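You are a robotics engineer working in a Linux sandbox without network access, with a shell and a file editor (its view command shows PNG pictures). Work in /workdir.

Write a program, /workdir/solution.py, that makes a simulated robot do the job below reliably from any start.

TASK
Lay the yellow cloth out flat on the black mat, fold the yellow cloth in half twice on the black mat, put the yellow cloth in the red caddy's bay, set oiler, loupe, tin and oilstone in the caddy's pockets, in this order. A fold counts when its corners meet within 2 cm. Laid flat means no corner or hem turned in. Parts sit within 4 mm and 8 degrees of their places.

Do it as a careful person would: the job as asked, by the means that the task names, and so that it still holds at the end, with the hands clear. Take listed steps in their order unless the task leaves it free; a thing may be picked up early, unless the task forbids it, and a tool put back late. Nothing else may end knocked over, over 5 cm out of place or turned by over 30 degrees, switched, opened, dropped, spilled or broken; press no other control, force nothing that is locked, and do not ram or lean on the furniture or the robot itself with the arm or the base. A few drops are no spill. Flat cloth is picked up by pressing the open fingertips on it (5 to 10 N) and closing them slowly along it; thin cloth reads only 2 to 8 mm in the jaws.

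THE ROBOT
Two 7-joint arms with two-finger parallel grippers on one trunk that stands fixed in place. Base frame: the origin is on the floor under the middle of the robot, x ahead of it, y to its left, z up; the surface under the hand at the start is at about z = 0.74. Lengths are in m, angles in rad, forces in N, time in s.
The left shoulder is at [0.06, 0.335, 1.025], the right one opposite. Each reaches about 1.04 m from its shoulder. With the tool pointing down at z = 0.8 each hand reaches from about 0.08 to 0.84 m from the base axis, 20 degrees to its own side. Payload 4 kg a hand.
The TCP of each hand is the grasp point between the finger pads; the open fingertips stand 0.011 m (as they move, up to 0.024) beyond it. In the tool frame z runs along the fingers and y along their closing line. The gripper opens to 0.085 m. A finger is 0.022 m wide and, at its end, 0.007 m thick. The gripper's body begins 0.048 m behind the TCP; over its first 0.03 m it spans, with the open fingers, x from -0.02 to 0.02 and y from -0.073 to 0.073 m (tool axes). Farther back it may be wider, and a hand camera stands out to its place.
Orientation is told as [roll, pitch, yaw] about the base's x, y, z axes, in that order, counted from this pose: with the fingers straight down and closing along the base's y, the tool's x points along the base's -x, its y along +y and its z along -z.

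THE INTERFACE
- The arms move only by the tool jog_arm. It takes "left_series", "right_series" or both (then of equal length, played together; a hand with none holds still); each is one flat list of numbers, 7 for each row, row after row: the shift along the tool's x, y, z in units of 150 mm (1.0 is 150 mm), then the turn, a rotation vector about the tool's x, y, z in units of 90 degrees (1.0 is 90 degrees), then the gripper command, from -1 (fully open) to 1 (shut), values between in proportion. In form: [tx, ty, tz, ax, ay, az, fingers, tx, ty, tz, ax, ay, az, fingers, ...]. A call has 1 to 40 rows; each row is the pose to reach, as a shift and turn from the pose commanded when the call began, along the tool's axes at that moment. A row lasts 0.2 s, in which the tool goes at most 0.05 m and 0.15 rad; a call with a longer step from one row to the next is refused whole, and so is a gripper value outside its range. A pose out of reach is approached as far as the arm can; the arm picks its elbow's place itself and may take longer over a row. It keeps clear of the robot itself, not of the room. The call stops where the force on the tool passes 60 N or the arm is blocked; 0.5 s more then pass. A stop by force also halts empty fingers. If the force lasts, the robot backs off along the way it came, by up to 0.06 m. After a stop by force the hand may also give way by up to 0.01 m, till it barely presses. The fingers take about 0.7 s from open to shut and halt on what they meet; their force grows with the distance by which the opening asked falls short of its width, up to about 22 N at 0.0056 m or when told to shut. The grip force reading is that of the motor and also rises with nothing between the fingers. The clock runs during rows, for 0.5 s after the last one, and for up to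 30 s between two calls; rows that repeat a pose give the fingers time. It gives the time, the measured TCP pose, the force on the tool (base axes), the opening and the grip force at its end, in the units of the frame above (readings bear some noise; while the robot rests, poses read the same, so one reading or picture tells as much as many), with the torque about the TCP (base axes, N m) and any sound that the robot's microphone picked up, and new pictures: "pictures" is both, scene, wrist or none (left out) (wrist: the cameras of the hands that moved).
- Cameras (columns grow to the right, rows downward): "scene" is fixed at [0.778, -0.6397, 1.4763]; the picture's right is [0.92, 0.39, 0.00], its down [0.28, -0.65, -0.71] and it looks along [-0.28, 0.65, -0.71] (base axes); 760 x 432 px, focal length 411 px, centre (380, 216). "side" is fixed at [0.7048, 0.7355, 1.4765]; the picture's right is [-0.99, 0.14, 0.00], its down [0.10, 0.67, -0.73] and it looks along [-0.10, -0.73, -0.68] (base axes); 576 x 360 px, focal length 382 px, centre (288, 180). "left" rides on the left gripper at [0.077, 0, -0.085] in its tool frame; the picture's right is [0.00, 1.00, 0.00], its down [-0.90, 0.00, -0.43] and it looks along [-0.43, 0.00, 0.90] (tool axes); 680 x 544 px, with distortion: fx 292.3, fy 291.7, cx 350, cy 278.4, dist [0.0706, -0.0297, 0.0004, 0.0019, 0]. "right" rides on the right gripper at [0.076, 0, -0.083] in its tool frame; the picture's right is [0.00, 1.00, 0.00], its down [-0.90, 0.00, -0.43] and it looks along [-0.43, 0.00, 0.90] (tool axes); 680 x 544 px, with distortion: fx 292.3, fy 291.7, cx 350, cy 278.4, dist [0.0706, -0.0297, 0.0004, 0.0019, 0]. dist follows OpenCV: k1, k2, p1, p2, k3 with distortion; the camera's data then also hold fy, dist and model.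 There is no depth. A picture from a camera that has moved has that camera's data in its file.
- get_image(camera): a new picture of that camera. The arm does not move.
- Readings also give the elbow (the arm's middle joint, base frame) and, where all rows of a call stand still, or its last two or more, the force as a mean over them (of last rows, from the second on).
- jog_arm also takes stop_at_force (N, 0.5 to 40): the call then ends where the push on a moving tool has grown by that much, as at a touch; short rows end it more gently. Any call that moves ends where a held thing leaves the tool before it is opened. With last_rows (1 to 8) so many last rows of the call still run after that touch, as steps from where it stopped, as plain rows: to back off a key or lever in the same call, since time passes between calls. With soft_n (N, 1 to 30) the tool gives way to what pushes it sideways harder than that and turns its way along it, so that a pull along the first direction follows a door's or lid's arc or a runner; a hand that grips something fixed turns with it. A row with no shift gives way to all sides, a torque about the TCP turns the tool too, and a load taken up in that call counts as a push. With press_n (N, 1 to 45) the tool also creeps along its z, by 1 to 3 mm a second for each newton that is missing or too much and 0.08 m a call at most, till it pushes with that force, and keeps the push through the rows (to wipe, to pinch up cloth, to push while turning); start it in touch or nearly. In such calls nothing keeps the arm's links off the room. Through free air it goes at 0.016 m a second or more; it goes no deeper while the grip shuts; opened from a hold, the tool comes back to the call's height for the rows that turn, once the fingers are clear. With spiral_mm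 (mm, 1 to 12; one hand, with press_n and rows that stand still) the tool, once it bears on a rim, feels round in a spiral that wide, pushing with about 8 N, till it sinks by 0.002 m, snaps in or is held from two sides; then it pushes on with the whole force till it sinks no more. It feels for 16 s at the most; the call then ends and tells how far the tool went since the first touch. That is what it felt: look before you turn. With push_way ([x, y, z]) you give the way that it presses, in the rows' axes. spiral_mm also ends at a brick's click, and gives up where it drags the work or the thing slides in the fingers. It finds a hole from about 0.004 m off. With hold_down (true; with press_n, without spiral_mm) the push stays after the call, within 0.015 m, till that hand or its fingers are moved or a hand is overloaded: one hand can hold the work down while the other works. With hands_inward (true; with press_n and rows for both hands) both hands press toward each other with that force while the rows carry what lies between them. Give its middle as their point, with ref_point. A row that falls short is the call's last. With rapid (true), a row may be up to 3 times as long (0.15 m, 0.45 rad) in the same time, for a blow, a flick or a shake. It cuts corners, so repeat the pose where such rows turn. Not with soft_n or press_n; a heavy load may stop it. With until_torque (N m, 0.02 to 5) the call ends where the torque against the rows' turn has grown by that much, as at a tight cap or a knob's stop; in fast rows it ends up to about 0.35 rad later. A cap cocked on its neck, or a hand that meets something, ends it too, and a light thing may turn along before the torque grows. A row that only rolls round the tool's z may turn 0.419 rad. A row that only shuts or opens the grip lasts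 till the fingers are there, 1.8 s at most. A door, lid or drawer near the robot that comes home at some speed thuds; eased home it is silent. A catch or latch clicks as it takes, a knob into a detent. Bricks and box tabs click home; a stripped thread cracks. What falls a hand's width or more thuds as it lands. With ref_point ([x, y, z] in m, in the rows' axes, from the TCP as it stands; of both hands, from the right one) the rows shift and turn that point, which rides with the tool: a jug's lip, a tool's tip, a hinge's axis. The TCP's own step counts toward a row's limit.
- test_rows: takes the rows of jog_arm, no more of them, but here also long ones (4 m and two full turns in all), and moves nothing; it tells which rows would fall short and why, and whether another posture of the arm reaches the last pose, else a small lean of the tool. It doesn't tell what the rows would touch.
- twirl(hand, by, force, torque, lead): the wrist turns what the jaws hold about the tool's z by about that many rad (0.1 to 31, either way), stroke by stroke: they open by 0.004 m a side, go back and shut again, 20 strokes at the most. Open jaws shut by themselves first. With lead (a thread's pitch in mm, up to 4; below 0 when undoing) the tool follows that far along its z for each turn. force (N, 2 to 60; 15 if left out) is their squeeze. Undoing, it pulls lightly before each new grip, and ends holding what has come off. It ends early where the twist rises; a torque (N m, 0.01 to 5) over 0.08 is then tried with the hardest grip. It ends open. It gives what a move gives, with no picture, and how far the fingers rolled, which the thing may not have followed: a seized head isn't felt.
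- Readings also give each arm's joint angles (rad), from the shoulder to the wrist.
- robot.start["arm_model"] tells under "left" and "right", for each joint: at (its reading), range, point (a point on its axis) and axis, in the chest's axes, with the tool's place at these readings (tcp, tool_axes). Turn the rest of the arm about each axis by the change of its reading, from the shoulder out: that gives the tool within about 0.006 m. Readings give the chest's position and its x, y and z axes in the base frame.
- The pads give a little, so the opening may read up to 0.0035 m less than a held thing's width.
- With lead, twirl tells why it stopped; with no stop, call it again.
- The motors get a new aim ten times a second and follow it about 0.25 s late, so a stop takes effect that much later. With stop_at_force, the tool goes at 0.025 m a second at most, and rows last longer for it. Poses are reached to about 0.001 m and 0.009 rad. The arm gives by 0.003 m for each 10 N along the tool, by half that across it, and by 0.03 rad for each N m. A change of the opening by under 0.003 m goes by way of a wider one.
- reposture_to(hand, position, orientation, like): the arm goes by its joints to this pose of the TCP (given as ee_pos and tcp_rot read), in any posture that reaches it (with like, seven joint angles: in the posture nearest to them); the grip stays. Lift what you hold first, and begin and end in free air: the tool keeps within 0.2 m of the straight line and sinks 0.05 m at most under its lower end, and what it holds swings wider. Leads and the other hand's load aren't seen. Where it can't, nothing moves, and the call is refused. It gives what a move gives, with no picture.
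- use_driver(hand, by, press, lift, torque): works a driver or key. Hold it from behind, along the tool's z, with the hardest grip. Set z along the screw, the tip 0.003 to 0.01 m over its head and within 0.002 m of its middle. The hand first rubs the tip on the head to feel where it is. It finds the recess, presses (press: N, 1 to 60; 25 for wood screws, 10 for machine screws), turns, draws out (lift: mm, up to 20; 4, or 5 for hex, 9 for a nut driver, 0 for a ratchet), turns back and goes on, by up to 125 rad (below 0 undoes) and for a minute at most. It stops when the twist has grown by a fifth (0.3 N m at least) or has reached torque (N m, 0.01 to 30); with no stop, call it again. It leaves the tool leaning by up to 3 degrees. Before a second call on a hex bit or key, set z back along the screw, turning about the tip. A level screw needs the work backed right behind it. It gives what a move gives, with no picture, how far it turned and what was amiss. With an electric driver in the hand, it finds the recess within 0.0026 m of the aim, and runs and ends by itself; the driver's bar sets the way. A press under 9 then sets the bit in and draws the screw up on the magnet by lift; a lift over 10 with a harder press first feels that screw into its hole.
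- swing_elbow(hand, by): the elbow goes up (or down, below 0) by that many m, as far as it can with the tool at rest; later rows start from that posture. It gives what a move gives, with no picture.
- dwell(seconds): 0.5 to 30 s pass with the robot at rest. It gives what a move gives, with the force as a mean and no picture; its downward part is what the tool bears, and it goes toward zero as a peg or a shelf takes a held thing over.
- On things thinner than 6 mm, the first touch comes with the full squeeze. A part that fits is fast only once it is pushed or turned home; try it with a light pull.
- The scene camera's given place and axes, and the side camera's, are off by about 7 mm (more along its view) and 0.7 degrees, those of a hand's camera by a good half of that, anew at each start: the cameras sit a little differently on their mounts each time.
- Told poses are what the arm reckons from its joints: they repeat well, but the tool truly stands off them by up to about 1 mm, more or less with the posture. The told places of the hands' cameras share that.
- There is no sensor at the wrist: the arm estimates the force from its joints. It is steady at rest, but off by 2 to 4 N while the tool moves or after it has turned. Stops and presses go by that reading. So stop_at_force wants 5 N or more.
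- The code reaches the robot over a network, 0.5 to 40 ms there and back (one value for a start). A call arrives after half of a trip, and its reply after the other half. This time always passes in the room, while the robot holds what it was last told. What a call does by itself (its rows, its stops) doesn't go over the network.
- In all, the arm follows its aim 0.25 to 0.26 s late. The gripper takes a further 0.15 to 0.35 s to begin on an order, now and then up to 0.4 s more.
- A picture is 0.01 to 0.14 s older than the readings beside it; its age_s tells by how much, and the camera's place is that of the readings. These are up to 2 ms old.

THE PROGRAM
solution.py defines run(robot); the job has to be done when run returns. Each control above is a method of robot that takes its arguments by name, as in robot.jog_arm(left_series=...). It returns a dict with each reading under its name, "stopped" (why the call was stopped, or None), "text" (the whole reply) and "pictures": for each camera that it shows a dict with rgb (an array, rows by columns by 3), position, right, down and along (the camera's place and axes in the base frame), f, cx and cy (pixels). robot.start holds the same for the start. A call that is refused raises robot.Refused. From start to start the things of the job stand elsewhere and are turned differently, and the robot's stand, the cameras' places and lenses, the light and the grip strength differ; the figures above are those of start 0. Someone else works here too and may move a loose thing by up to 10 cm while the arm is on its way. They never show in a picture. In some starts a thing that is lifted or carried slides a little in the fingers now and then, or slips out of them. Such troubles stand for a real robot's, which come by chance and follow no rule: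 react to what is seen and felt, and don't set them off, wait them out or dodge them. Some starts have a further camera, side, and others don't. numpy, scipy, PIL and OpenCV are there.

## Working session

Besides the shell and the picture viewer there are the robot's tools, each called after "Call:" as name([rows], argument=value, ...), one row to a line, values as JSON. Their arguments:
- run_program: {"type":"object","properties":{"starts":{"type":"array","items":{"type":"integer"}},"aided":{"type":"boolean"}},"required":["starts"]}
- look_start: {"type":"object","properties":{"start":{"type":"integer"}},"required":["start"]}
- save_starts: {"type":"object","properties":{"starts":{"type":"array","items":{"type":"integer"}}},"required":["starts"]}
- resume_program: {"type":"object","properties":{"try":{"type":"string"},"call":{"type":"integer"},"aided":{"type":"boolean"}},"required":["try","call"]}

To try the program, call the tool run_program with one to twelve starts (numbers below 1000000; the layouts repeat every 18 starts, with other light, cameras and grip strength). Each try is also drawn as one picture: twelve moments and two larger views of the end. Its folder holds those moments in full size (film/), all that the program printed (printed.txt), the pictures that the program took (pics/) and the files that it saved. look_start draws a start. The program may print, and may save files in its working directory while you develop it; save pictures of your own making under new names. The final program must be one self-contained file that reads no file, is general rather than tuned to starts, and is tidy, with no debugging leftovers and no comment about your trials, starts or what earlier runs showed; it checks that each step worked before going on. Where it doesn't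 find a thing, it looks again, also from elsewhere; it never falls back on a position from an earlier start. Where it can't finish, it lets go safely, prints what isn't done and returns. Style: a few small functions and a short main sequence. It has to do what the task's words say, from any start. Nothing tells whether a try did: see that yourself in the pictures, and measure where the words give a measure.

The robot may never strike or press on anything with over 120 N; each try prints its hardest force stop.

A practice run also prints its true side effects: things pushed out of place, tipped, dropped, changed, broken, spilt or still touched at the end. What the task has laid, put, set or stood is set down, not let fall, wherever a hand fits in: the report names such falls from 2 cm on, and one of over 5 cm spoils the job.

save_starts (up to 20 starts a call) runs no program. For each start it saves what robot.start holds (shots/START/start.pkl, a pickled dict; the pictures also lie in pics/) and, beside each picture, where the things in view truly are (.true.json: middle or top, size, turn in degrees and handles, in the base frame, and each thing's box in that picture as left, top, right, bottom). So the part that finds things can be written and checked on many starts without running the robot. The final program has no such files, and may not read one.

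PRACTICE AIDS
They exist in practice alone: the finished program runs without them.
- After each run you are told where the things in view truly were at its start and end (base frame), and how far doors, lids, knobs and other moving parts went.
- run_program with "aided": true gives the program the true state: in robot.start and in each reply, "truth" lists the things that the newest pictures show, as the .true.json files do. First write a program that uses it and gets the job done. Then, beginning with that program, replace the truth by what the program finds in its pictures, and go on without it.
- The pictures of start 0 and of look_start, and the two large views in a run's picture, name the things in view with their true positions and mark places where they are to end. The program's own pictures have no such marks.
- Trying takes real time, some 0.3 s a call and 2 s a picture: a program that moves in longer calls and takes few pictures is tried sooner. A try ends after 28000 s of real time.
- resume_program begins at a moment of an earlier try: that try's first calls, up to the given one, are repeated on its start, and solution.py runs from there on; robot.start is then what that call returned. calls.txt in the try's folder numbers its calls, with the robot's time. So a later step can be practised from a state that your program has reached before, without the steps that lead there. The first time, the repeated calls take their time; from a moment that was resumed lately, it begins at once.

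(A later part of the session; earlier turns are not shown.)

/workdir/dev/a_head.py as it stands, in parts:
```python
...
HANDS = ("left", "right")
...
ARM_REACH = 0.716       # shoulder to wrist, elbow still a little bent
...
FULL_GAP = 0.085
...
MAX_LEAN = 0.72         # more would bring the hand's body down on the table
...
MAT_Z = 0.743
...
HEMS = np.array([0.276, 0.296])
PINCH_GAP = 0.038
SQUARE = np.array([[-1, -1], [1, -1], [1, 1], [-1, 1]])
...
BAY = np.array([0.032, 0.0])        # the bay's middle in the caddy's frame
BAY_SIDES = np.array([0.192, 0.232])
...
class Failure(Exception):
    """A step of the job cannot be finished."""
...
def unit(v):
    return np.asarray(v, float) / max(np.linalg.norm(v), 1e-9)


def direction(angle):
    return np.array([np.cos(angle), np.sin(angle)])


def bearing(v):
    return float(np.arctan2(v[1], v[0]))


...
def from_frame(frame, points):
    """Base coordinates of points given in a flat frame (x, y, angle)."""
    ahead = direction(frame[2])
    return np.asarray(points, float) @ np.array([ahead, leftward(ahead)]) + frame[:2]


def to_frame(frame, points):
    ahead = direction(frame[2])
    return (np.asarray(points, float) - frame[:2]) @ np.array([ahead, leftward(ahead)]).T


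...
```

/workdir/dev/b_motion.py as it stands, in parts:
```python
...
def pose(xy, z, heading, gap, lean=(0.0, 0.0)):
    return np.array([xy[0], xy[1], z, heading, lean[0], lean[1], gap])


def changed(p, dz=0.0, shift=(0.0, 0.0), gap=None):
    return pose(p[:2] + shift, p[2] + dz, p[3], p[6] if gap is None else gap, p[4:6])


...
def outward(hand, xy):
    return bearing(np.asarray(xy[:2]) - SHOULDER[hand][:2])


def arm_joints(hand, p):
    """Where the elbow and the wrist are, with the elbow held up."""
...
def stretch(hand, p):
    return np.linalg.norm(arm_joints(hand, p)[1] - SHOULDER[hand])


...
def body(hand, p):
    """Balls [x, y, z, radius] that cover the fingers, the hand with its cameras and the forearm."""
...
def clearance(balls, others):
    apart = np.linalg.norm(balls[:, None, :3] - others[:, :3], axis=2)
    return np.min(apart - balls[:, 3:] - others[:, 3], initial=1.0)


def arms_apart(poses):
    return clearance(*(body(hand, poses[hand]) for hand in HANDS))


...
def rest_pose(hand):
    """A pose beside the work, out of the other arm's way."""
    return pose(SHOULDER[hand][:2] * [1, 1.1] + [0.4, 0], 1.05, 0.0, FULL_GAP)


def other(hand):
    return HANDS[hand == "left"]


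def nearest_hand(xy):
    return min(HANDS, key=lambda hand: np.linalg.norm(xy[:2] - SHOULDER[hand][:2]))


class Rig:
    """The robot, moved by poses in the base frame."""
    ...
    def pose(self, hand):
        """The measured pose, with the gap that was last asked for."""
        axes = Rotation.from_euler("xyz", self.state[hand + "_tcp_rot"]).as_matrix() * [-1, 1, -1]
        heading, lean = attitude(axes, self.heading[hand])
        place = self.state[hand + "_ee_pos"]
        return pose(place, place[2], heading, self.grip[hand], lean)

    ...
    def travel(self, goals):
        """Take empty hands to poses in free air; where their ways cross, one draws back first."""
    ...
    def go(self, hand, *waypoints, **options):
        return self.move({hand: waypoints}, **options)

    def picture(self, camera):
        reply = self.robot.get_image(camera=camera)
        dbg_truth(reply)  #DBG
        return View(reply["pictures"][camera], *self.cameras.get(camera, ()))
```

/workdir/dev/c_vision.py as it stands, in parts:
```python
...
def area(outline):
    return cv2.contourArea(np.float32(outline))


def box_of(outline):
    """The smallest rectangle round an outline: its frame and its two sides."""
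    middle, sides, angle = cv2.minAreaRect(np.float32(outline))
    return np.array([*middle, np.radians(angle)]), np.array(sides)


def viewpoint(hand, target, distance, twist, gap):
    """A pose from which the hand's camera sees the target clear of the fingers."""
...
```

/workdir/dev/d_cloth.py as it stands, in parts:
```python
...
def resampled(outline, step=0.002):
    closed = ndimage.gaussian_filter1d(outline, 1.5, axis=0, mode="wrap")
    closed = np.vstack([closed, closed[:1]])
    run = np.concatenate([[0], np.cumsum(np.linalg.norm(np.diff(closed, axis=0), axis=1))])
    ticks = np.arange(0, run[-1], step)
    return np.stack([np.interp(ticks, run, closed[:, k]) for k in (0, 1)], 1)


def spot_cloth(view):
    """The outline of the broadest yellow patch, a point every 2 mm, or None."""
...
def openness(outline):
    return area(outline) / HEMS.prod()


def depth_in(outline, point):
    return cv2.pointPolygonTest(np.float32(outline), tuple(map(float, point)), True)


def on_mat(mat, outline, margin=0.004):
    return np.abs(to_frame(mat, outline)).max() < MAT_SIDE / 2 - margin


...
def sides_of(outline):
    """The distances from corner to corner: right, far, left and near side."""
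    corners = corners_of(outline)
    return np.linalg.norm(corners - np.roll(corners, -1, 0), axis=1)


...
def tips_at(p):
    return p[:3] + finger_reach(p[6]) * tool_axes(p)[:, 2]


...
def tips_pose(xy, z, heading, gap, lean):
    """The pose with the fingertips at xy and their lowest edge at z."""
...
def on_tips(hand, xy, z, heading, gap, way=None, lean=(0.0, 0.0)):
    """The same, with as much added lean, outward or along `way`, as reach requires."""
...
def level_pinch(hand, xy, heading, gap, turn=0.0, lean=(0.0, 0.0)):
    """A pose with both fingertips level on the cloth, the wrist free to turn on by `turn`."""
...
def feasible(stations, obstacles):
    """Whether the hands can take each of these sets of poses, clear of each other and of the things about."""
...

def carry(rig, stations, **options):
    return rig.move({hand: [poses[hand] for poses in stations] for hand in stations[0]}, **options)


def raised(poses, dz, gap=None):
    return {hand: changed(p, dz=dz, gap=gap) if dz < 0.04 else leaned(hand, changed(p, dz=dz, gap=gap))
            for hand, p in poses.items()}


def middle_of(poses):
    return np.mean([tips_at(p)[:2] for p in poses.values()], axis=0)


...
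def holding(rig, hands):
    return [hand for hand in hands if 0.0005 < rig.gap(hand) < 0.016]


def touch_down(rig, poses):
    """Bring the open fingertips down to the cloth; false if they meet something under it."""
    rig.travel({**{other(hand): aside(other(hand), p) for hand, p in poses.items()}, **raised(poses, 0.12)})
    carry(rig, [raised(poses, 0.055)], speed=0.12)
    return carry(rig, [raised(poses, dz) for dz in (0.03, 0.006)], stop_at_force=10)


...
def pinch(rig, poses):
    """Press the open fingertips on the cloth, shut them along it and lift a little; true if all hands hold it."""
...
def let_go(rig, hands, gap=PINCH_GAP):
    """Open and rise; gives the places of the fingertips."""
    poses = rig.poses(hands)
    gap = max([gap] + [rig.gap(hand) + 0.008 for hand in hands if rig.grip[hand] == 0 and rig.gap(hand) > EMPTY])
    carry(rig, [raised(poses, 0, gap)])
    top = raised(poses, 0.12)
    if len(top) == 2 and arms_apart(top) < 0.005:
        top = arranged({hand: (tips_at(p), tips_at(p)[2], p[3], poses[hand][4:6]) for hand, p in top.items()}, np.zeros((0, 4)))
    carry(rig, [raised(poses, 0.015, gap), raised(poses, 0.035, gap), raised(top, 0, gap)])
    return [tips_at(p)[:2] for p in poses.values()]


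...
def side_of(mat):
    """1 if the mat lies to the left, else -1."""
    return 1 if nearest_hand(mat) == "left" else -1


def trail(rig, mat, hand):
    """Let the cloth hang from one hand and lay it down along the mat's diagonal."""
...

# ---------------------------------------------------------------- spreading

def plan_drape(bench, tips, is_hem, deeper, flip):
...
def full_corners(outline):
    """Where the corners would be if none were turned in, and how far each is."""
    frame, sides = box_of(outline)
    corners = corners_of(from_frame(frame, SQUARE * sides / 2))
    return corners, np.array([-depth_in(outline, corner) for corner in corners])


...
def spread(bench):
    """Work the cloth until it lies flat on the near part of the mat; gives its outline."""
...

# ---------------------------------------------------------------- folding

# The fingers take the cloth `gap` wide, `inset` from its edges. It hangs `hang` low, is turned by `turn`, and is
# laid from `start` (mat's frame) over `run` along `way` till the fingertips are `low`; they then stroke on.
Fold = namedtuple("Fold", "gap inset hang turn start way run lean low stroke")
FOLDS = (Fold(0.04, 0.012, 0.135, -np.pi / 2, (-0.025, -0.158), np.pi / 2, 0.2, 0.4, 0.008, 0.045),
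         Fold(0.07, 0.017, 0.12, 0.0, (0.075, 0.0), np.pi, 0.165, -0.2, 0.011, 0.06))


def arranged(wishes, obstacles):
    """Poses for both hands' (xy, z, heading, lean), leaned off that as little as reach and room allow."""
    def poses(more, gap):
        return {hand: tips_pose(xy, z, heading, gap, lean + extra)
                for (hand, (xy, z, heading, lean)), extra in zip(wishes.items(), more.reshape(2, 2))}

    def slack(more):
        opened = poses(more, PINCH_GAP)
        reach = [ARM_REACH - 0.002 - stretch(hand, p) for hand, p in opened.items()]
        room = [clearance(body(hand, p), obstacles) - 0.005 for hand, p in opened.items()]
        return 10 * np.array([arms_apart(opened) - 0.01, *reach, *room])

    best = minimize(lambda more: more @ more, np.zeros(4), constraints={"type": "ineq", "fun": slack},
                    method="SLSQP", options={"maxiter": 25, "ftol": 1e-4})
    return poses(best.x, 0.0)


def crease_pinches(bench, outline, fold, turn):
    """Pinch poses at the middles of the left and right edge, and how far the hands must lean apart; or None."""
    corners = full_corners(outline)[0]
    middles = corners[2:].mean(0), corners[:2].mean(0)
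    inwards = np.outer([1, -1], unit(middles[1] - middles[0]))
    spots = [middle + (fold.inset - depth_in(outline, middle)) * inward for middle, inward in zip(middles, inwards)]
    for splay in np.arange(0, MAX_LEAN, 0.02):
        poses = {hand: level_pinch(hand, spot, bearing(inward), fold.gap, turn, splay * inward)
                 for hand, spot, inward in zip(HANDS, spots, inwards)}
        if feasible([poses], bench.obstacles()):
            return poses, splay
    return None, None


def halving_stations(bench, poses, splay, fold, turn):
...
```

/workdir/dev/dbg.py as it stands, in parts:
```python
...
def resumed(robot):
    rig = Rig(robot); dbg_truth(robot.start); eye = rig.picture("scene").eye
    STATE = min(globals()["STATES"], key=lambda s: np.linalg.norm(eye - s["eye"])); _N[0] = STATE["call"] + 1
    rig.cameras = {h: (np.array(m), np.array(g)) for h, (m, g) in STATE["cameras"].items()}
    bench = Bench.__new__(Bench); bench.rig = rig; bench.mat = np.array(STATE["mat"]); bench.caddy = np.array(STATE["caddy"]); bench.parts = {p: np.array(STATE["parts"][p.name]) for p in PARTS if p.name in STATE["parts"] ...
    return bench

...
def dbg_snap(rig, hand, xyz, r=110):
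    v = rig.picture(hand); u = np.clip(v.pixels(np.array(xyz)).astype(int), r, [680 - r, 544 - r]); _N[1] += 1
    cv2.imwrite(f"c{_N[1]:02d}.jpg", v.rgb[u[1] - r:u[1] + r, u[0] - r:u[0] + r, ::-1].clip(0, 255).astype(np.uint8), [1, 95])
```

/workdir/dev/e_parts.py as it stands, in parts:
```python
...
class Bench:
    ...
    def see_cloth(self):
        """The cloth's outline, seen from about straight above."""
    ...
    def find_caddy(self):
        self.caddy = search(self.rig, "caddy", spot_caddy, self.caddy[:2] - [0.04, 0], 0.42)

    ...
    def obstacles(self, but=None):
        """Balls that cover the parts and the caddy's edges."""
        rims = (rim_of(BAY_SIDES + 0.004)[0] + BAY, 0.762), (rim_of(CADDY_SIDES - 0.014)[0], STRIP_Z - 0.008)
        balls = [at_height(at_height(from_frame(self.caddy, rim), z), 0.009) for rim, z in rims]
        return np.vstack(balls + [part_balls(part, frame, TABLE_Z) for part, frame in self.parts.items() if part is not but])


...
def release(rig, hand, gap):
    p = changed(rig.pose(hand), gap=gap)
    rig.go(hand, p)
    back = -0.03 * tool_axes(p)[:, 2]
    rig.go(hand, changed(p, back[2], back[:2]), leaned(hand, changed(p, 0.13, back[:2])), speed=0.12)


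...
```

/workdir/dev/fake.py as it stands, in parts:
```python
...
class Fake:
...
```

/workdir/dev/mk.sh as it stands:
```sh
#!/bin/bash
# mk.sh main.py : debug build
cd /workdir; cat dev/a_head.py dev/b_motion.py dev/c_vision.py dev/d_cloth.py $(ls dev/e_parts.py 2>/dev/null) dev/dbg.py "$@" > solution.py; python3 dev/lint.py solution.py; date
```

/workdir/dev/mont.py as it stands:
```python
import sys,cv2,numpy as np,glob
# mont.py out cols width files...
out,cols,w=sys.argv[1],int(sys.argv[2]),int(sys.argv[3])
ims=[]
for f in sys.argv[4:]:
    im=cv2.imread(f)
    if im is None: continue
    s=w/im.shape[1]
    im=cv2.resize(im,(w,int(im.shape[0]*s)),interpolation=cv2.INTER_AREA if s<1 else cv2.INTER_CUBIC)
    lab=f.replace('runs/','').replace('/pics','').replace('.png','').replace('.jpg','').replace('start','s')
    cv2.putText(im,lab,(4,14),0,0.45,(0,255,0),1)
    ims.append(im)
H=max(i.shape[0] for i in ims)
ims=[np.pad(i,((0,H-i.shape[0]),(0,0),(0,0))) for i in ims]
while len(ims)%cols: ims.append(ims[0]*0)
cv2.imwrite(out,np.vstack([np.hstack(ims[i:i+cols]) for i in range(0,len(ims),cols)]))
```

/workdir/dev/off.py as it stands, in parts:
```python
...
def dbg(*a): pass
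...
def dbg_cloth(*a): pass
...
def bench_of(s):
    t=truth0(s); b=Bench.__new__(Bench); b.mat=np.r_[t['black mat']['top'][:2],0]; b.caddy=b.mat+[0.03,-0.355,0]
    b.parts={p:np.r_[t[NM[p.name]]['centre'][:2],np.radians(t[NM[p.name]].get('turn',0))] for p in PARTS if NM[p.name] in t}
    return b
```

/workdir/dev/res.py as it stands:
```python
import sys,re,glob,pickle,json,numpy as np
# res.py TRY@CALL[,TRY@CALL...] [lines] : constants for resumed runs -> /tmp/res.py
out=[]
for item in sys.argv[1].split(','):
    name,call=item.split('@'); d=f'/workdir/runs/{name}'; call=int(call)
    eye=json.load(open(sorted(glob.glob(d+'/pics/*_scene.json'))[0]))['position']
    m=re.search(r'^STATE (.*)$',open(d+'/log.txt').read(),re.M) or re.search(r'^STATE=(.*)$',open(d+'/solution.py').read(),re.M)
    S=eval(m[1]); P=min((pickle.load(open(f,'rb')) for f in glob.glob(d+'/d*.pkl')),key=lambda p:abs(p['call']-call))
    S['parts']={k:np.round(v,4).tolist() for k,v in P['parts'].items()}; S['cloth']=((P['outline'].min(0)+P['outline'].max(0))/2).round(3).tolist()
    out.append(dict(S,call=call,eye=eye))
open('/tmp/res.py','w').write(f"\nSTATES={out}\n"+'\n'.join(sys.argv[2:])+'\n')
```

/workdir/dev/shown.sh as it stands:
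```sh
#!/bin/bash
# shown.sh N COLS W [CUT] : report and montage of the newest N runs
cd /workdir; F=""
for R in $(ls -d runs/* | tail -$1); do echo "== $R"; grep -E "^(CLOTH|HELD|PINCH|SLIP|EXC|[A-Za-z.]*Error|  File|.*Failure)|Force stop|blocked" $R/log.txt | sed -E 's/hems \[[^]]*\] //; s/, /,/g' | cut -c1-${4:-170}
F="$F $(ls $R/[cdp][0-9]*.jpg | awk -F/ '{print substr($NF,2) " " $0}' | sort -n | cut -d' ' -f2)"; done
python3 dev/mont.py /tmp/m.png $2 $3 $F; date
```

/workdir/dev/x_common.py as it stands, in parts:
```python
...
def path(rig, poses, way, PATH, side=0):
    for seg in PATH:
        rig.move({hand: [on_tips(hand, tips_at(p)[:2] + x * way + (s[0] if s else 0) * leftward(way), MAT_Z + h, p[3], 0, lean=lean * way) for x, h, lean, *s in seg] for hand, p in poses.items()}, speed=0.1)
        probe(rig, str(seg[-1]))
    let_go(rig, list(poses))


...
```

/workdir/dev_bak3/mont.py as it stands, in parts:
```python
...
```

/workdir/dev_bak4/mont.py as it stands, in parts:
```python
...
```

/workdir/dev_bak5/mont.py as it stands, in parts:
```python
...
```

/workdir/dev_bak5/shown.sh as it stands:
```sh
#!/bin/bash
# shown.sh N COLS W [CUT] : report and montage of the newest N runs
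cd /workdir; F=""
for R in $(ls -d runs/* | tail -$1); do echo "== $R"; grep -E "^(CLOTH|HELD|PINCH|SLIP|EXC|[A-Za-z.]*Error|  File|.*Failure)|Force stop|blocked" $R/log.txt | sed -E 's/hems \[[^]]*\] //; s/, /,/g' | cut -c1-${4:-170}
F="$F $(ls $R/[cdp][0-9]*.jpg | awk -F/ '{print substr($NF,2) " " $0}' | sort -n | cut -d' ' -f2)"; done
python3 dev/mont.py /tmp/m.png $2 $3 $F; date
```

View /tmp/m.png

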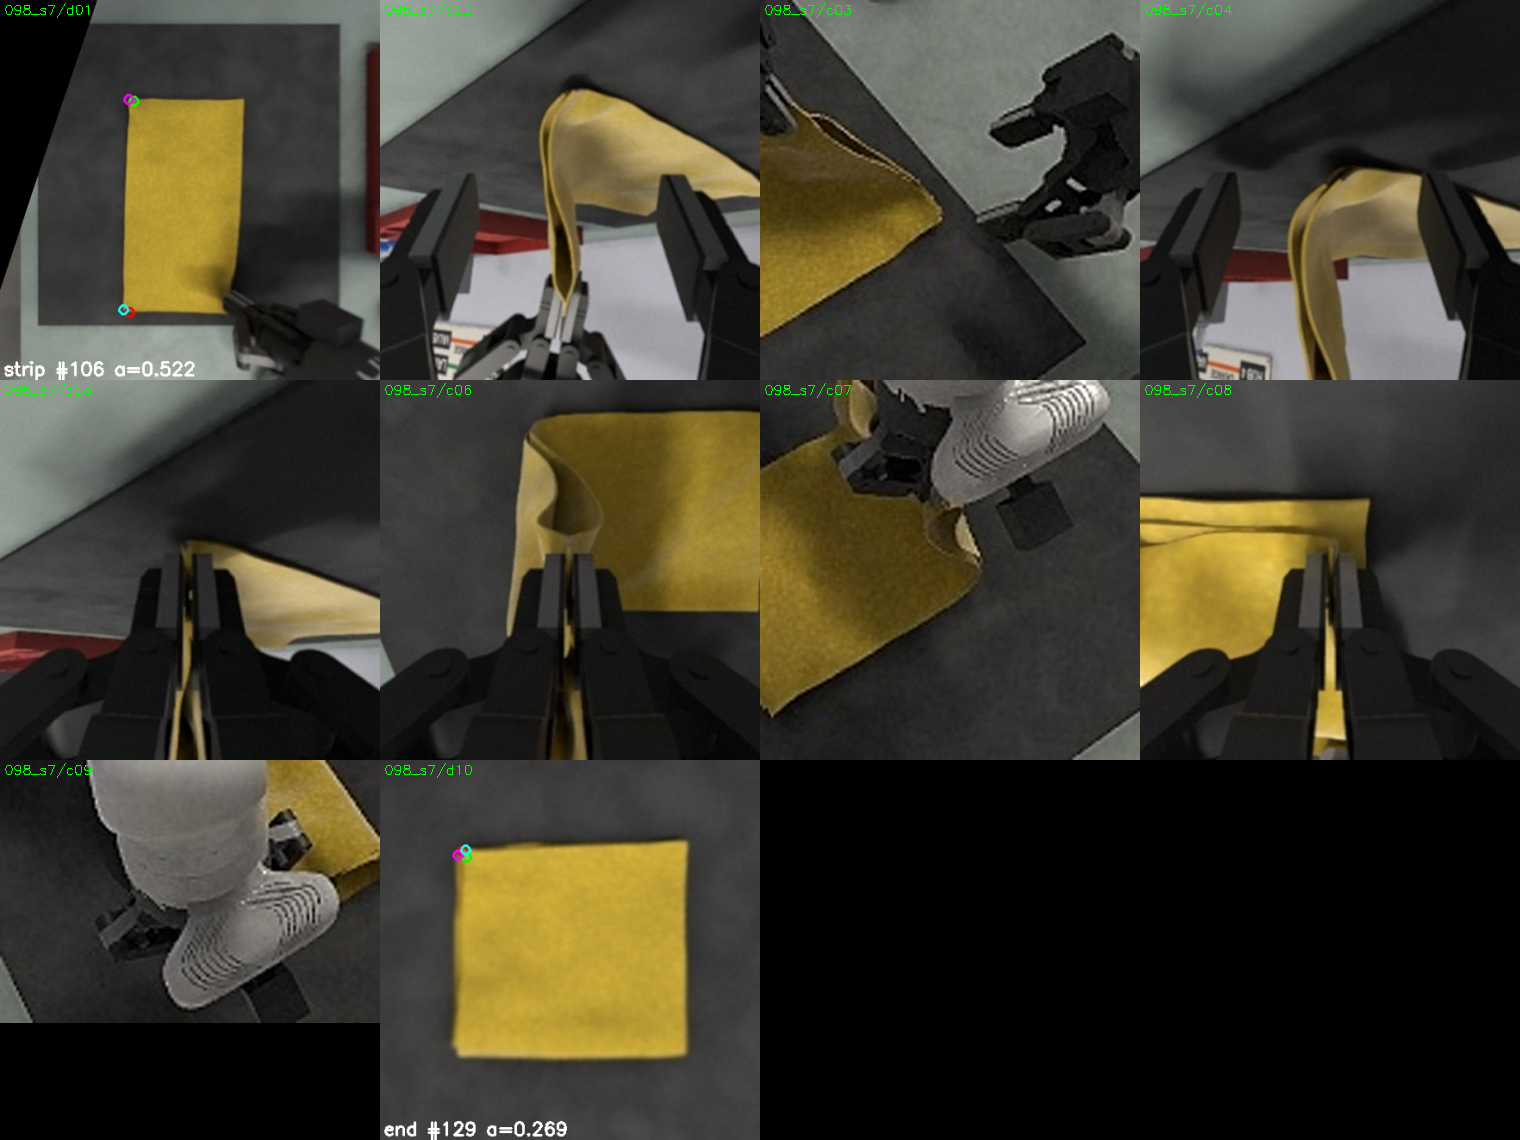

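```bash
cd /workdir; grep -E "^(STRIP|PACKET)" runs/098_start7/log.txt; python3 - <<'E'
s=open('dev/d_cloth.py').read()
s=s[:s.index("# ---------------------------------------------------------------- folding")]
s+='''# ---------------------------------------------------------------- folding

def crease_pinches(bench, outline):
    """Pinch poses at the middles of the near and the far hem, the near hand leaning clear of the far arm."""
    far_hand, corners, roll = nearest_hand(bench.mat), full_corners(outline)[0], -side_of(bench.mat) * np.pi
    near, far = corners[::3].mean(0), corners[1:3].mean(0)
    along = unit(far - near)
    near, far = near + (0.012 - depth_in(outline, near)) * along, far - (0.012 - depth_in(outline, far)) * along
    for splay in np.arange(0, MAX_LEAN, 0.02):
        poses = {other(far_hand): level_pinch(other(far_hand), near, bearing(along), 0.04, roll, splay * along),
                 far_hand: level_pinch(far_hand, far, bearing(along), 0.04)}
        if feasible([poses, raised(poses, 0.12)], bench.obstacles()):
            return poses
    raise Failure("the hands have no room to fold the cloth")


def halving_stations(bench, poses, way):
    """The way up until the halves hang together, and the slanting way down that lays them out."""
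    def station(xy, height, lean):
        leans = {hand: (1 - 1.5 * lean) * p[4:6] + (0.5 if hand == nearest_hand(mat) else -1) * lean * way for hand, p in poses.items()}
        return arranged({hand: (xy + tips_at(p)[:2] - middle, MAT_Z + height, p[3], 0.0, leans[hand]) for hand, p in poses.items()},
                        bench.obstacles())

    mat, side, middle = bench.mat, side_of(bench.mat), middle_of(poses)
    start = from_frame(mat, [np.linalg.norm(tips_at(poses["left"])[:2] - middle) - 0.165, side * np.clip(0.3 - side * mat[1], 0.08, 0.19)])
    return ([station(middle, 0.08, 0.1), station(middle, 0.15, 0.3), station(start, 0.15, 0.45)],
            [station(start + run * way, height, 0.4) for run, height in ((0, 0.135), (0.11, 0.096), (0.2, 0.008))])


def halve(bench, outline):
    """Fold the cloth once: lift both ends of the crease and lay the halves out. The near hand keeps its hold."""
    rig, free, way = bench.rig, nearest_hand(bench.mat), direction(bench.mat[2] - side_of(bench.mat) * np.pi / 2)
    dbg_cloth("fold1", bench, crease_pinches(bench, outline))  #DBG
    if not pinch(rig, crease_pinches(bench, outline)):
        return False
    up, down = halving_stations(bench, rig.poses(), way)
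    bench.cloth = middle_of(down[-1]) - 0.08 * way
    if not (carry(rig, up, speed=0.1, hold=2) and carry(rig, down, speed=0.1)):
        give_up(bench, HANDS)
        return False
    carry(rig, [{free: changed(down[-1][free], 0, run * way, 0.015)} for run in (0.001, 0.002, 0.003, 0.004, 0.045)], speed=0.04)
    let_go(rig, [free], 0.015)
    return True


def is_strip(mat, outline):
    """Whether the cloth lies folded once, corner on corner."""
    length, width = sides_of(outline)[[1 + side_of(mat), 1]]
    misfit = min((np.abs([length, width] - hems * [1, 0.5]) / [0.018, 0.009]).max() for hems in (HEMS, HEMS[::-1]))
    dbg("STRIP?", round(openness(outline), 3), sides_of(outline).round(3), box_of(outline)[1].round(3), misfit.round(2))  #DBG
    return on_mat(mat, outline, 0) and misfit < 1 and 0.47 < openness(outline) < 0.55


def end_over_stations(bench, outline):
    """The ways to stand the strip's near end upright, to grip both its corners, and to lay it on the far end."""
    def station(*rows):
        return arranged({hand: (near + place[:2] @ axes, MAT_Z + place[2], angle + side * np.radians(heading), gap, lean @ axes)
                         for hand, (place, heading, gap, lean) in zip(hands, rows)}, bench.obstacles())

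    def swung(turn):
        middle, radius = (held[0] + held[1]) / 2, (held[1] - held[0]) / 2
        place = middle - radius * np.cos(turn), middle + radius * np.cos(turn), np.sqrt(2) * radius * np.sin(turn)
        return place, 180 - 28 * turn, 0.0, (-0.2 * turn, -0.6)

    def gripping(back, up, gap):
        return (0.02 - back, 0.02 - back, 0.004 + up), 135, gap, (0.49, 0.49)

    # Places are given from the open near corner: along the strip, toward its crease, and up.
    side, hands = side_of(bench.mat), (other(nearest_hand(bench.mat)), nearest_hand(bench.mat))
    near, far = full_corners(outline)[0][[3, 2] if side > 0 else [0, 1]]
    length, angle = np.linalg.norm(far - near), bearing(far - near)
    axes = np.array([direction(angle), direction(angle - side * np.pi / 2)])
    held = axes @ (tips_at(bench.rig.pose(hands[0]))[:2] - near)
    width = held[1] - 0.004
    stand = [station(swung(turn), gripping(0.032, up, 0.06)) for turn, up in ((0.3, 0.14), (0.7, 0.11), (1.15, 0.08), (1.6, 0.054))]
    grip = [station(swung(1.6), gripping(0, 0, gap)) for gap in (0.06, 0.06, 0.05, 0.04, 0.03, 0.02, 0.01, 0.0)]
    over = [station(((0.085, 0.1, 0.09), 120, 0.0, (-0.1, -0.9)), ((0.06, 0.026, 0.065), 110, 0.0, (0.4, 0.25))),
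            station(((length / 2, width, 0.11), 90, 0.0, (0, -1.1)), ((length / 2, 0.027, 0.11), 90, 0.0, (0, 0.1))),
            station(((length - 0.052, width, 0.055), 35, 0.0, (0, -0.9)), ((length - 0.057, 0.027, 0.055), 90, 0.0, (-0.3, 0.1))),
            station(((length - 0.014, width, 0.012), 0, 0.0, (0, -0.65)), ((length - 0.022, 0.027, 0.01), 90, 0.0, (-0.4, 0.1)))]
    return stand, grip, over


def fold_over(bench):
    """Fold the strip, of which one hand still holds an end, a second time."""
    rig, free = bench.rig, nearest_hand(bench.mat)
    rig.go(free, viewpoint(free, bench.cloth, 0.4, 1.5 * side_of(bench.mat), FULL_GAP))
    outline = spot_cloth(rig.picture(free))
    dbg_cloth("strip", bench)  #DBG
    if outline is not None and is_strip(bench.mat, outline):
        stand, grip, over = end_over_stations(bench, outline)
        rig.go(free, stand[0][free])
        if carry(rig, stand + grip, speed=0.07, hold=3) and holding(rig, HANDS) == list(HANDS) and carry(rig, over, speed=0.08):
            dbg_note(rig, f"over {[rig.gap(hand) for hand in HANDS]}")  #DBG
            bench.cloth = np.mean(let_go(rig, HANDS, 0.03), axis=0) - 0.05 * direction(bench.mat[2])
            return True
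    give_up(bench, HANDS)
    return False


def is_packet(outline):
    """Whether the cloth lies folded twice, corner on corner."""
    sides = np.sort(box_of(outline)[1])
    dbg("PACKET?", round(openness(outline), 3), sides_of(outline).round(3), sides.round(3), full_corners(outline)[1].round(3))  #DBG
    return np.abs(sides - HEMS / 2).max() < 0.018 and area(outline) > 0.88 * sides.prod()


# ---------------------------------------------------------------- stowing

def in_bay(caddy, outline):
    return np.all(np.abs(to_frame(caddy, outline) - BAY) < BAY_SIDES / 2)


def crease_grip(hand, xy, height, inward, gap=0.0):
    """A pose with one finger under the crease and the other over it, at xy."""
    lean = 0.7 - 0.2 * abs(np.sin(inward))
    return on_tips(hand, xy - 0.38 * gap * direction(inward), MAT_Z + height, inward - np.pi / 2, gap, lean=lean * direction(inward))


def tow_route(caddy, start, inward):
    """Places, heights and directions to swing the folded cloth round on the mat and draw it over the rim."""
    pivot, final = start + TOW_ARM * direction(inward), caddy[2] + np.pi / 2
    turns = np.linspace(inward, final, int(abs(final - inward) / 0.3) + 1)
    way_in = [(from_frame(caddy, BAY + [0, y]), height, final) for y, height in ((0.16, 0.035), (0.06, 0.035), (-0.02, 0.02))
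              if y < to_frame(caddy, pivot)[1] - TOW_ARM]
    swing = [(pivot - TOW_ARM * direction(turn), turn) for turn in turns]
    swing = [(xy, np.interp(to_frame(caddy, xy)[1], [0.19, 0.25], [0.035, 0.012]), turn) for xy, turn in swing]
    return swing + way_in + [(from_frame(caddy, BAY + [0, -0.065]), 0.005, final)]


def tow(bench, outline, crease):
    """Grip the middle of the last crease, the side nearest to `crease`, and draw the cloth into the bay; gives where it let go."""
    rig, hand, corners = bench.rig, nearest_hand(bench.caddy), full_corners(outline)[0]
    middle = min((corners + np.roll(corners, 1, 0)) / 2, key=lambda xy: np.linalg.norm(xy - crease))
    inward = bearing(corners.mean(0) - middle)
    spot = middle + (TOW_BITE - depth_in(outline, middle)) * direction(inward)
    dbg_cloth("stow", bench, {hand: crease_grip(hand, spot, 0.001, inward)})  #DBG
    if touch_down(rig, {hand: crease_grip(hand, spot, 0.001, inward, 0.045)}):
        rig.go(hand, *[crease_grip(hand, spot, 0.001, inward, gap) for gap in np.linspace(0.045, 0, 16)], speed=0.03, hold=3)
    dbg_note(rig, f"gripped {rig.gap(hand)}"); dbg_snap(rig, hand, tips_at(rig.pose(hand)), 130)  #DBG
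    if holding(rig, [hand]):
        rig.go(hand, *[crease_grip(hand, *place) for place in tow_route(bench.caddy, spot, inward)], speed=0.08)
    dbg_note(rig, f"towed {rig.gap(hand)}"); dbg_snap(rig, hand, tips_at(rig.pose(hand)), 130)  #DBG
    p = rig.pose(hand)
    bench.cloth = tips_at(p)[:2] + 0.06 * direction(p[3] + np.pi / 2)
    release(rig, hand, 0.02)
    return tips_at(p)[:2]


def stow(bench):
    """Put the folded cloth in the bay; false if it is not, or does not stay, well folded."""
    crease = bench.cloth - 0.08 * direction(bench.mat[2])
    for _ in range(5):
        bench.find_caddy()
        outline = bench.see_cloth()
        if not is_packet(outline) or in_bay(bench.caddy, outline):
            dbg_cloth("end", bench)  #DBG
            return is_packet(outline)
        crease = tow(bench, outline, crease)
    return False


def put_cloth_away(bench):
    """Spread, fold and stow the cloth, beginning anew whenever a step does not come out right."""
    if not any(halve(bench, spread(bench)) and fold_over(bench) and stow(bench) for _ in range(8)):
        raise Failure("the cloth could not be folded and stowed")
'''
s=s.replace('''def carry(rig, stations, **options):''','''def arranged(wishes, obstacles):
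    """Poses for both hands' (xy, z, heading, gap, lean), leaned off that as little as reach and room allow."""
    def poses(more, least_gap):
        return {hand: tips_pose(xy, z, heading, max(gap, least_gap), lean + extra)
                for (hand, (xy, z, heading, gap, lean)), extra in zip(wishes.items(), more.reshape(2, 2))}

    def slack(more):
        opened = poses(more, PINCH_GAP)
        reach = [ARM_REACH - 0.002 - stretch(hand, p) for hand, p in opened.items()]
        room = [clearance(body(hand, p), obstacles) - 0.005 for hand, p in opened.items()]
        return 10 * np.array([arms_apart(opened) - 0.01, *reach, *room])

    best = minimize(lambda more: more @ more, np.zeros(4), constraints={"type": "ineq", "fun": slack},
                    method="SLSQP", options={"maxiter": 25, "ftol": 1e-4})
    return poses(best.x, 0.0)


def carry(rig, stations, **options):''')
s=s.replace("p[3], poses[hand][4:6]) for hand, p in top.items()}","p[3], gap, poses[hand][4:6]) for hand, p in top.items()}")
s=s.replace('''# ---------------------------------------------------------------- spreading
''','''def give_up(bench, hands):
    """End a fold that has gone wrong, by trailing the cloth over the mat with a hand that still holds it."""
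    dbg("SLIP give up", bench.rig.state["stopped"], [bench.rig.gap(hand) for hand in HANDS])  #DBG
    keep = holding(bench.rig, hands)[:1]
    let_go(bench.rig, [hand for hand in hands if hand not in keep])
    if keep:
        trail(bench.rig, bench.mat, *keep)
    bench.cloth = bench.mat[:2]


# ---------------------------------------------------------------- spreading
''')
open('dev/d_cloth.py','w').write(s)
E
cat > dev/e37.py <<'E'

@guarded
def run(robot):
    bench = resumed(robot); rig = bench.rig
    outline = bench.see_cloth()
    if openness(outline) < 0.4 or halve(bench, outline) and fold_over(bench):
        stow(bench)
E
cat > dev/t37.sh <<'E'
#!/bin/bash
cd /workdir; python3 dev/res.py 064_start7@90,064_start1@90,064_start8@100,064_start12@113,064_start3@141 "TOW_ARM=0.1; TOW_BITE=0.016" "$@"; dev/mk.sh /tmp/res.py dev/e37.py
E
chmod +x dev/t37.sh; dev/t37.sh
cat > dev/dry.py <<'E'
import sys,time; sys.path.insert(0,'/workdir/dev')
exec(open('/workdir/dev/off.py').read()); exec(open('/workdir/dev/fake.py').read())
exec(open('/tmp/res.py').read())
def dbg_call(rig,rows,first,options):
    for k in range(first,min(first+40,len(next(iter(rows.values()))))):
        ps={**rig.poses(),**{h:r[k] for h,r in rows.items()}}
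        W[0]=min(W[0],arms_apart(ps)); W[1]=max(W[1],max(stretch(h,p) for h,p in ps.items())); W[2]=min(W[2],min(clearance(body(h,p),b.obstacles()) for h,p in ps.items()))
        W[3]=max(W[3],max(abs(p[3]-outward(h,arm_joints(h,p)[1])) for h,p in ps.items()))
        W[4]=min(W[4],min((body(h,p)[:,2]-body(h,p)[:,3]-MAT_Z)[[0,1,6,7,10,11]].min() for h,p in ps.items()))
dbg_note=dbg_snap=dbg_truth=lambda *a:None
box=lambda c,sides: resampled(np.vstack([np.linspace(p,q,200)[:-1] for p,q in zip(c+SQUARE*sides/2,np.roll(c+SQUARE*sides/2,-1,0))]))
def part(f):
    W[:]=[1,0,1,0,1]; t=time.time()
    try: r=f()
    except Failure as e: import traceback; return str(e)+traceback.format_exc().split('\n')[-7]
    return f"{r if r is None or np.size(r)==1 else ''} {np.round(W,3).tolist()} {time.time()-t:.0f}s"
for s in map(int,sys.argv[1:] or range(18)):
    b=bench_of(s); b.rig=Rig(Fake(s)); W=[1,0,1,0,1]; b.rig.travel({h:rest_pose(h) for h in HANDS}); sd=side_of(b.mat)
    r1=part(lambda: halve(b,box(b.mat[:2]+[-0.034,-0.025*sd],HEMS[::-1])))
    b.rig.picture=lambda h:None; spot_cloth=lambda v: box(b.cloth+[0,-0.03*sd],np.array([0.296,0.138]))
    r2=part(lambda: fold_over(b))
    r3=part(lambda: tow(b,box(b.cloth,np.array([0.148,0.14])),b.cloth-[0.08,0]))
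    print(s,r1,'|',r2,'|',r3,flush=True)
E
python3 dev/dry.py
```

```text
STRIP? 0.522 [0.283 0.152 0.277 0.136] [0.155 0.287]
PACKET? 0.269 [0.139 0.15  0.13  0.153] [0.147 0.157]
unused: ['put_cloth_away', 'set_part', 'STATES']
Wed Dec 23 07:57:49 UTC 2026
0 True [0.011, 0.728, 0.068, 2.506, 0.037] 1s | True [0.016, 0.717, 0.03, 2.547, 0.023] 1s |  [0.034, 0.715, -0.004, 2.424, 0.022] 0s
1 True [0.008, 0.73, 0.086, 2.522, 0.052] 1s | True [0.017, 0.718, 0.086, 2.531, 0.023] 1s |  [0.035, 0.714, -0.003, 2.471, 0.022] 0s
2 True [0.011, 0.729, 0.097, 2.475, 0.051] 1s | True [0.017, 0.718, 0.064, 2.506, 0.023] 1s |  [0.034, 0.711, -0.003, 2.488, 0.022] 0s
3 True [0.01, 0.729, 0.106, 2.553, 0.051] 1s | True [0.016, 0.717, 0.087, 2.57, 0.023] 1s |  [0.034, 0.715, -0.003, 2.408, 0.022] 0s
4 True [0.011, 0.728, 0.045, 2.506, 0.037] 1s | True [0.016, 0.717, 0.03, 2.547, 0.023] 1s |  [0.034, 0.715, -0.004, 2.424, 0.022] 0s
5 True [0.011, 0.728, 0.049, 2.506, 0.037] 1s | True [0.016, 0.717, 0.03, 2.547, 0.023] 1s |  [0.034, 0.715, -0.004, 2.424, 0.022] 1s
6 True [0.011, 0.727, 0.033, 2.462, 0.032] 1s | True [0.016, 0.717, 0.01, 2.508, 0.023] 1s |  [0.033, 0.716, -0.004, 2.449, 0.022] 0s
7 True [0.011, 0.729, 0.048, 2.475, 0.051] 1s | True [0.017, 0.718, 0.048, 2.506, 0.023] 1s |  [0.034, 0.711, -0.003, 2.488, 0.022] 0s
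8 True [0.011, 0.733, 0.145, 2.619, 0.051] 1s | True [0.016, 0.718, 0.087, 2.623, 0.023] 1s |  [0.036, 0.716, -0.003, 2.415, 0.022] 0s
9 True [0.01, 0.729, 0.024, 2.553, 0.051] 1s | True [0.016, 0.717, 0.033, 2.57, 0.023] 1s |  [0.034, 0.715, -0.003, 2.408, 0.022] 1s
10 True [0.011, 0.731, 0.097, 2.647, 0.051] 1s | True [0.017, 0.717, 0.087, 2.656, 0.023] 1s |  [0.037, 0.715, -0.003, 2.352, 0.022] 0s
11 True [0.011, 0.728, 0.067, 2.506, 0.037] 1s | True [0.016, 0.717, 0.03, 2.547, 0.023] 1s |  [0.034, 0.715, -0.004, 2.424, 0.022] 0s
12 True [0.008, 0.719, 0.178, 2.266, 0.039] 1s | True [0.016, 0.718, 0.109, 2.307, 0.023] 1s |  [0.031, 0.716, 0.01, 1.711, 0.022] 0s
13 True [0.011, 0.729, 0.077, 2.475, 0.051] 1s | True [0.017, 0.718, 0.064, 2.506, 0.023] 1s |  [0.034, 0.711, -0.003, 2.488, 0.022] 0s
14 True [0.01, 0.729, 0.138, 2.553, 0.051] 1s | True [0.016, 0.717, 0.087, 2.57, 0.023] 1s |  [0.034, 0.715, -0.003, 2.408, 0.022] 0s
15 True [0.011, 0.729, 0.056, 2.465, 0.05] 1s | True [0.017, 0.718, 0.031, 2.506, 0.023] 1s |  [0.034, 0.711, -0.003, 2.489, 0.022] 0s
16 True [0.011, 0.728, 0.066, 2.506, 0.037] 1s | True [0.016, 0.717, 0.03, 2.547, 0.023] 1s |  [0.034, 0.715, -0.004, 2.424, 0.022] 0s
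17 True [0.011, 0.728, 0.117, 2.515, 0.044] 1s | True [0.016, 0.717, 0.063, 2.547, 0.023] 1s |  [0.034, 0.716, -0.004, 2.424, 0.022] 1s
```

```bash
cd /workdir; sed -i 's/((0.16, 0.035), (0.06, 0.035), (-0.02, 0.02))/((0.16, 0.038), (0.07, 0.038), (-0.02, 0.02))/; s/\[0.19, 0.25\], \[0.035, 0.012\]/[0.18, 0.27], [0.038, 0.012]/' dev/d_cloth.py; dev/t37.sh; python3 dev/dry.py 0 6
```

```text
unused: ['put_cloth_away', 'set_part', 'STATES']
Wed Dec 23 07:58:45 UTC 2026
0 True [0.011, 0.728, 0.068, 2.506, 0.037] 1s | True [0.016, 0.717, 0.03, 2.547, 0.023] 1s |  [0.034, 0.715, -0.004, 2.424, 0.022] 0s
6 True [0.011, 0.727, 0.033, 2.462, 0.032] 1s | True [0.016, 0.717, 0.01, 2.508, 0.023] 1s |  [0.033, 0.715, -0.004, 2.449, 0.022] 0s
```

Call:
resume_program(try="064_start7", call=90, aided=true)

```text
start 7: the program ran to its end; ended at 310 s after 40 calls; force stops 0; side effects: none; picture: runs/099_start7/film.png
truly, at the start (base frame, m): yellow cloth middle [0.344, -0.173, 0.757], its own corners [[0.271, -0.233, 0.741], [0.3, -0.135, 0.741], [0.358, -0.042, 0.741], [0.314, -0.217, 0.742]], 26% lying open; black mat top [0.67, 0.145, 0.743], turned -90.0 degrees; red caddy's bay top [0.732, -0.21, 0.744], turned -90.0 degrees; black loupe middle [0.477, -0.125, 0.76], turned -107.0 degrees; small oiler middle [0.412, -0.244, 0.799], turned 134.0 degrees; marking blue tin middle [0.389, 0.031, 0.756], turned 131.0 degrees; orange oilstone middle [0.525, -0.311, 0.752], turned 108.0 degrees; blue lead middle [0.562, -0.475, 0.746]; red caddy middle [0.7, -0.21, 0.755], turned -90.0 degrees; blue plug middle [0.682, -0.433, 0.751], turned -90.0 degrees; blue plug middle [0.682, -0.517, 0.751], turned -90.0 degrees; yellow plug middle [0.682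, -0.583, 0.751], turned -90.0 degrees; yellow lead middle [0.562, -0.625, 0.746]; yellow plug middle [0.682, -0.667, 0.751], turned -90.0 degrees
truly, at the end (base frame, m): yellow cloth middle [0.733, -0.212, 0.748], its own corners [[0.667, -0.147, 0.754], [0.664, -0.149, 0.745], [0.659, -0.148, 0.75], [0.668, -0.143, 0.749]], 27% lying open; black mat top [0.67, 0.145, 0.743], turned -90.0 degrees; red caddy's bay top [0.732, -0.21, 0.744], turned -90.0 degrees; black loupe middle [0.477, -0.125, 0.76], turned -107.0 degrees; small oiler middle [0.412, -0.244, 0.799], turned 134.0 degrees; marking blue tin middle [0.389, 0.031, 0.756], turned 131.0 degrees; orange oilstone middle [0.525, -0.311, 0.752], turned 108.0 degrees; red caddy middle [0.7, -0.21, 0.755], turned -90.0 degrees; blue plug middle [0.682, -0.433, 0.751], turned -90.0 degrees
```

```bash
cd /workdir; sed -i 's/\^(CLOTH|HELD/^(CLOTH|STRIP|PACKET|HELD/' dev/shown.sh; dev/shown.sh 1 4 330 220
```

```text
== runs/099_start7
CLOTH fold1 [[0.488,-0.029,0.744],[0.762,-0.028,0.75],[0.764,0.268,0.744],[0.489,0.266,0.749]] 1.0 0.752 spread 0.405 #93
CLOTH strip [[0.482,0.223,0.747],[0.759,0.221,0.744],[0.761,0.227,0.748],[0.486,0.232,0.75]] 0.49 0.771 spread 0.279 #105
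STRIP? 0.521 [0.283 0.151 0.277 0.136] [0.156 0.288] 0.28
HELD over [0.0029,0.0023] [[746,202,11],[751,95,17]] [[747,220,20],[756,223,1],[756,230,6],[747,219,17]]
PACKET? 0.273 [0.141 0.158 0.127 0.152] [0.147 0.16 ] [0.007 0.003 0.012 0.007]
CLOTH stow [[0.763,0.22,0.752],[0.756,0.223,0.744],[0.757,0.23,0.747],[0.764,0.22,0.747]] 0.27 0.766 spread 0.012 #115
HELD gripped 0.0032 [[451,512,245],[643,151,6]] [[765,221,8],[757,223,1],[758,230,4],[765,220,4]]
HELD towed 0.0032 [[451,512,245],[735,-276,9]] [[667,-147,11],[664,-149,2],[659,-148,7],[668,-143,6]]
PACKET? 0.257 [0.149 0.133 0.152 0.13 ] [0.142 0.154] [0.006 0.006 0.003 0.006]
CLOTH end [[0.667,-0.147,0.754],[0.664,-0.149,0.745],[0.659,-0.148,0.75],[0.668,-0.143,0.749]] 0.27 0.761 spread 0.01 #130
PACKET? 0.257 [0.149 0.133 0.152 0.13 ] [0.142 0.154] [0.006 0.006 0.003 0.006]
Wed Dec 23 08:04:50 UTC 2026
```

View /tmp/m.png

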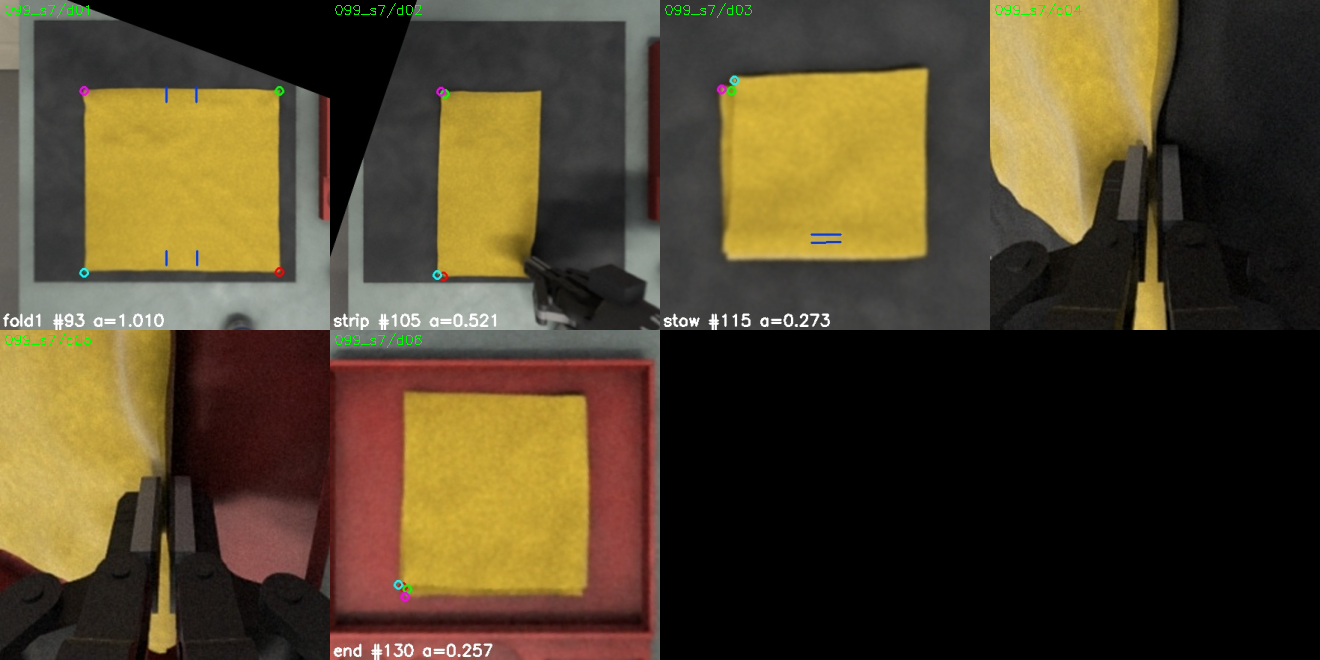

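```bash
cd /workdir; sed -i 's/TOW_BITE/0.016/' dev/d_cloth.py; sed -i 's/^PINCH_GAP = 0.038/PINCH_GAP = 0.038\nTOW_ARM = 0.1           # the folded cloth swings round a point this far behind the crease that it is drawn by/' dev/a_head.py; cat dev/seq.py; for s in 0 1 3 6 7 8 10 12; do echo "== $s: $(grep -E '^(CLOTH|PINCH|SLIP)' runs/064_start$s/log.txt | sed -E 's/^CLOTH ([a-z0-9]+)[^[]*\[\[.*\]\] ([0-9.]+).*/\1:\2/; s/^PINCH.*/X/; s/^SLIP.*/S/' | tr '\n' ' ')"; done; python3 dev/seq.py 215 7 064_start0 064_start10
```

```text
import sys,glob,cv2,numpy as np
# seq.py width cols dirs... : one block of rows per try
w,cols=int(sys.argv[1]),int(sys.argv[2]); rows=[]
for d in sys.argv[3:]:
    d,_,k=d.partition(':')
    fs=sorted(glob.glob(f'/workdir/runs/{d}/d*.jpg'))
    if k: fs=eval(f'fs[{k}]')
    ims=[cv2.resize(cv2.imread(f),(w,w),interpolation=cv2.INTER_AREA) for f in fs]
    for f,i in zip(fs,ims): cv2.putText(i,d.split('start')[1]+'/'+f[-6:-4],(2,11),0,0.4,(0,255,0),1)
    while len(ims)%cols: ims.append(ims[0]*0)
    rows+=[np.hstack(ims[i:i+cols]) for i in range(0,len(ims),cols)]
cv2.imwrite('/tmp/m.png',np.vstack(rows))
== 0: one:0.28 far:0.35 hem:0.39 far:0.55 X far:0.53 one:0.39 far:0.42 hem:0.48 drag:0.83 drag:0.86 iron:0.99 iron:0.99 iron:0.99 hem:0.98 drag:0.98 drag:0.99 drag:1.0 iron:1.0 iron:0.99 hem:0.99 drag:0.9 drag:0.99 iron:1.0 
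== 1: one:0.25 far:0.33 hem:0.39 drag:0.79 drag:0.89 iron:1.0 fold1:1.0 fold2:0.51 stow:0.28 one:0.28 far:0.4 hem:0.43 hem:0.64 hem:0.71 drag:0.87 drag:0.98 iron:0.98 iron:0.99 iron:0.99 hem:0.99 X drag:0.95 drag:0.99 iron:0.99 
== 3: one:0.25 far:0.4 far:0.43 hem:0.46 hem:0.7 drag:0.85 drag:0.98 iron:1.0 iron:1.0 iron:1.0 iron:1.0 fold1:1.0 fold2:0.51 one:0.29 far:0.39 X far:0.39 hem:0.51 hem:0.67 drag:0.79 drag:0.84 drag:0.84 
== 6: one:0.23 far:0.33 far:0.34 hem:0.44 far:0.57 one:0.43 far:0.45 S far:0.3 far:0.29 one:0.58 far:0.29 one:0.31 far:0.46 hem:0.42 drag:0.74 drag:0.84 iron:0.96 iron:0.97 fold1:0.97 
== 7: one:0.26 far:0.36 hem:0.31 hem:0.7 drag:0.88 iron:1.0 fold1:1.0 fold2:0.51 stow:0.28 one:0.4 far:0.39 hem:0.59 drag:0.84 drag:0.9 iron:0.98 iron:0.98 iron:0.98 hem:0.98 drag:0.87 drag:0.98 iron:1.0 fold1:1.0 
== 8: one:0.28 far:0.38 far:0.57 hem:0.67 drag:0.89 drag:0.99 iron:0.99 fold1:0.99 fold2:0.51 stow:0.27 one:0.26 far:0.24 one:0.29 far:0.35 hem:0.31 one:0.32 far:0.43 hem:0.48 drag:0.82 drag:0.94 
== 10: one:0.25 hem:0.27 far:0.43 far:0.3 far:0.39 one:0.56 far:0.33 hem:0.28 hem:0.65 drag:0.73 drag:0.79 drag:0.8 hem:0.82 X drag:0.79 drag:0.8 hem:0.83 hem:0.78 hem:0.82 hem:0.81 drag:0.8 
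== 12: one:0.22 X one:0.22 one:0.17 far:0.43 hem:0.52 drag:0.83 drag:0.84 iron:0.98 fold1:0.98 fold2:0.51 stow:0.26 one:0.23 far:0.4 hem:0.47 hem:0.65 hem:0.58 hem:0.59 drag:0.85 drag:0.98 drag:0.98 iron:0.99 fold1:0.99 
```

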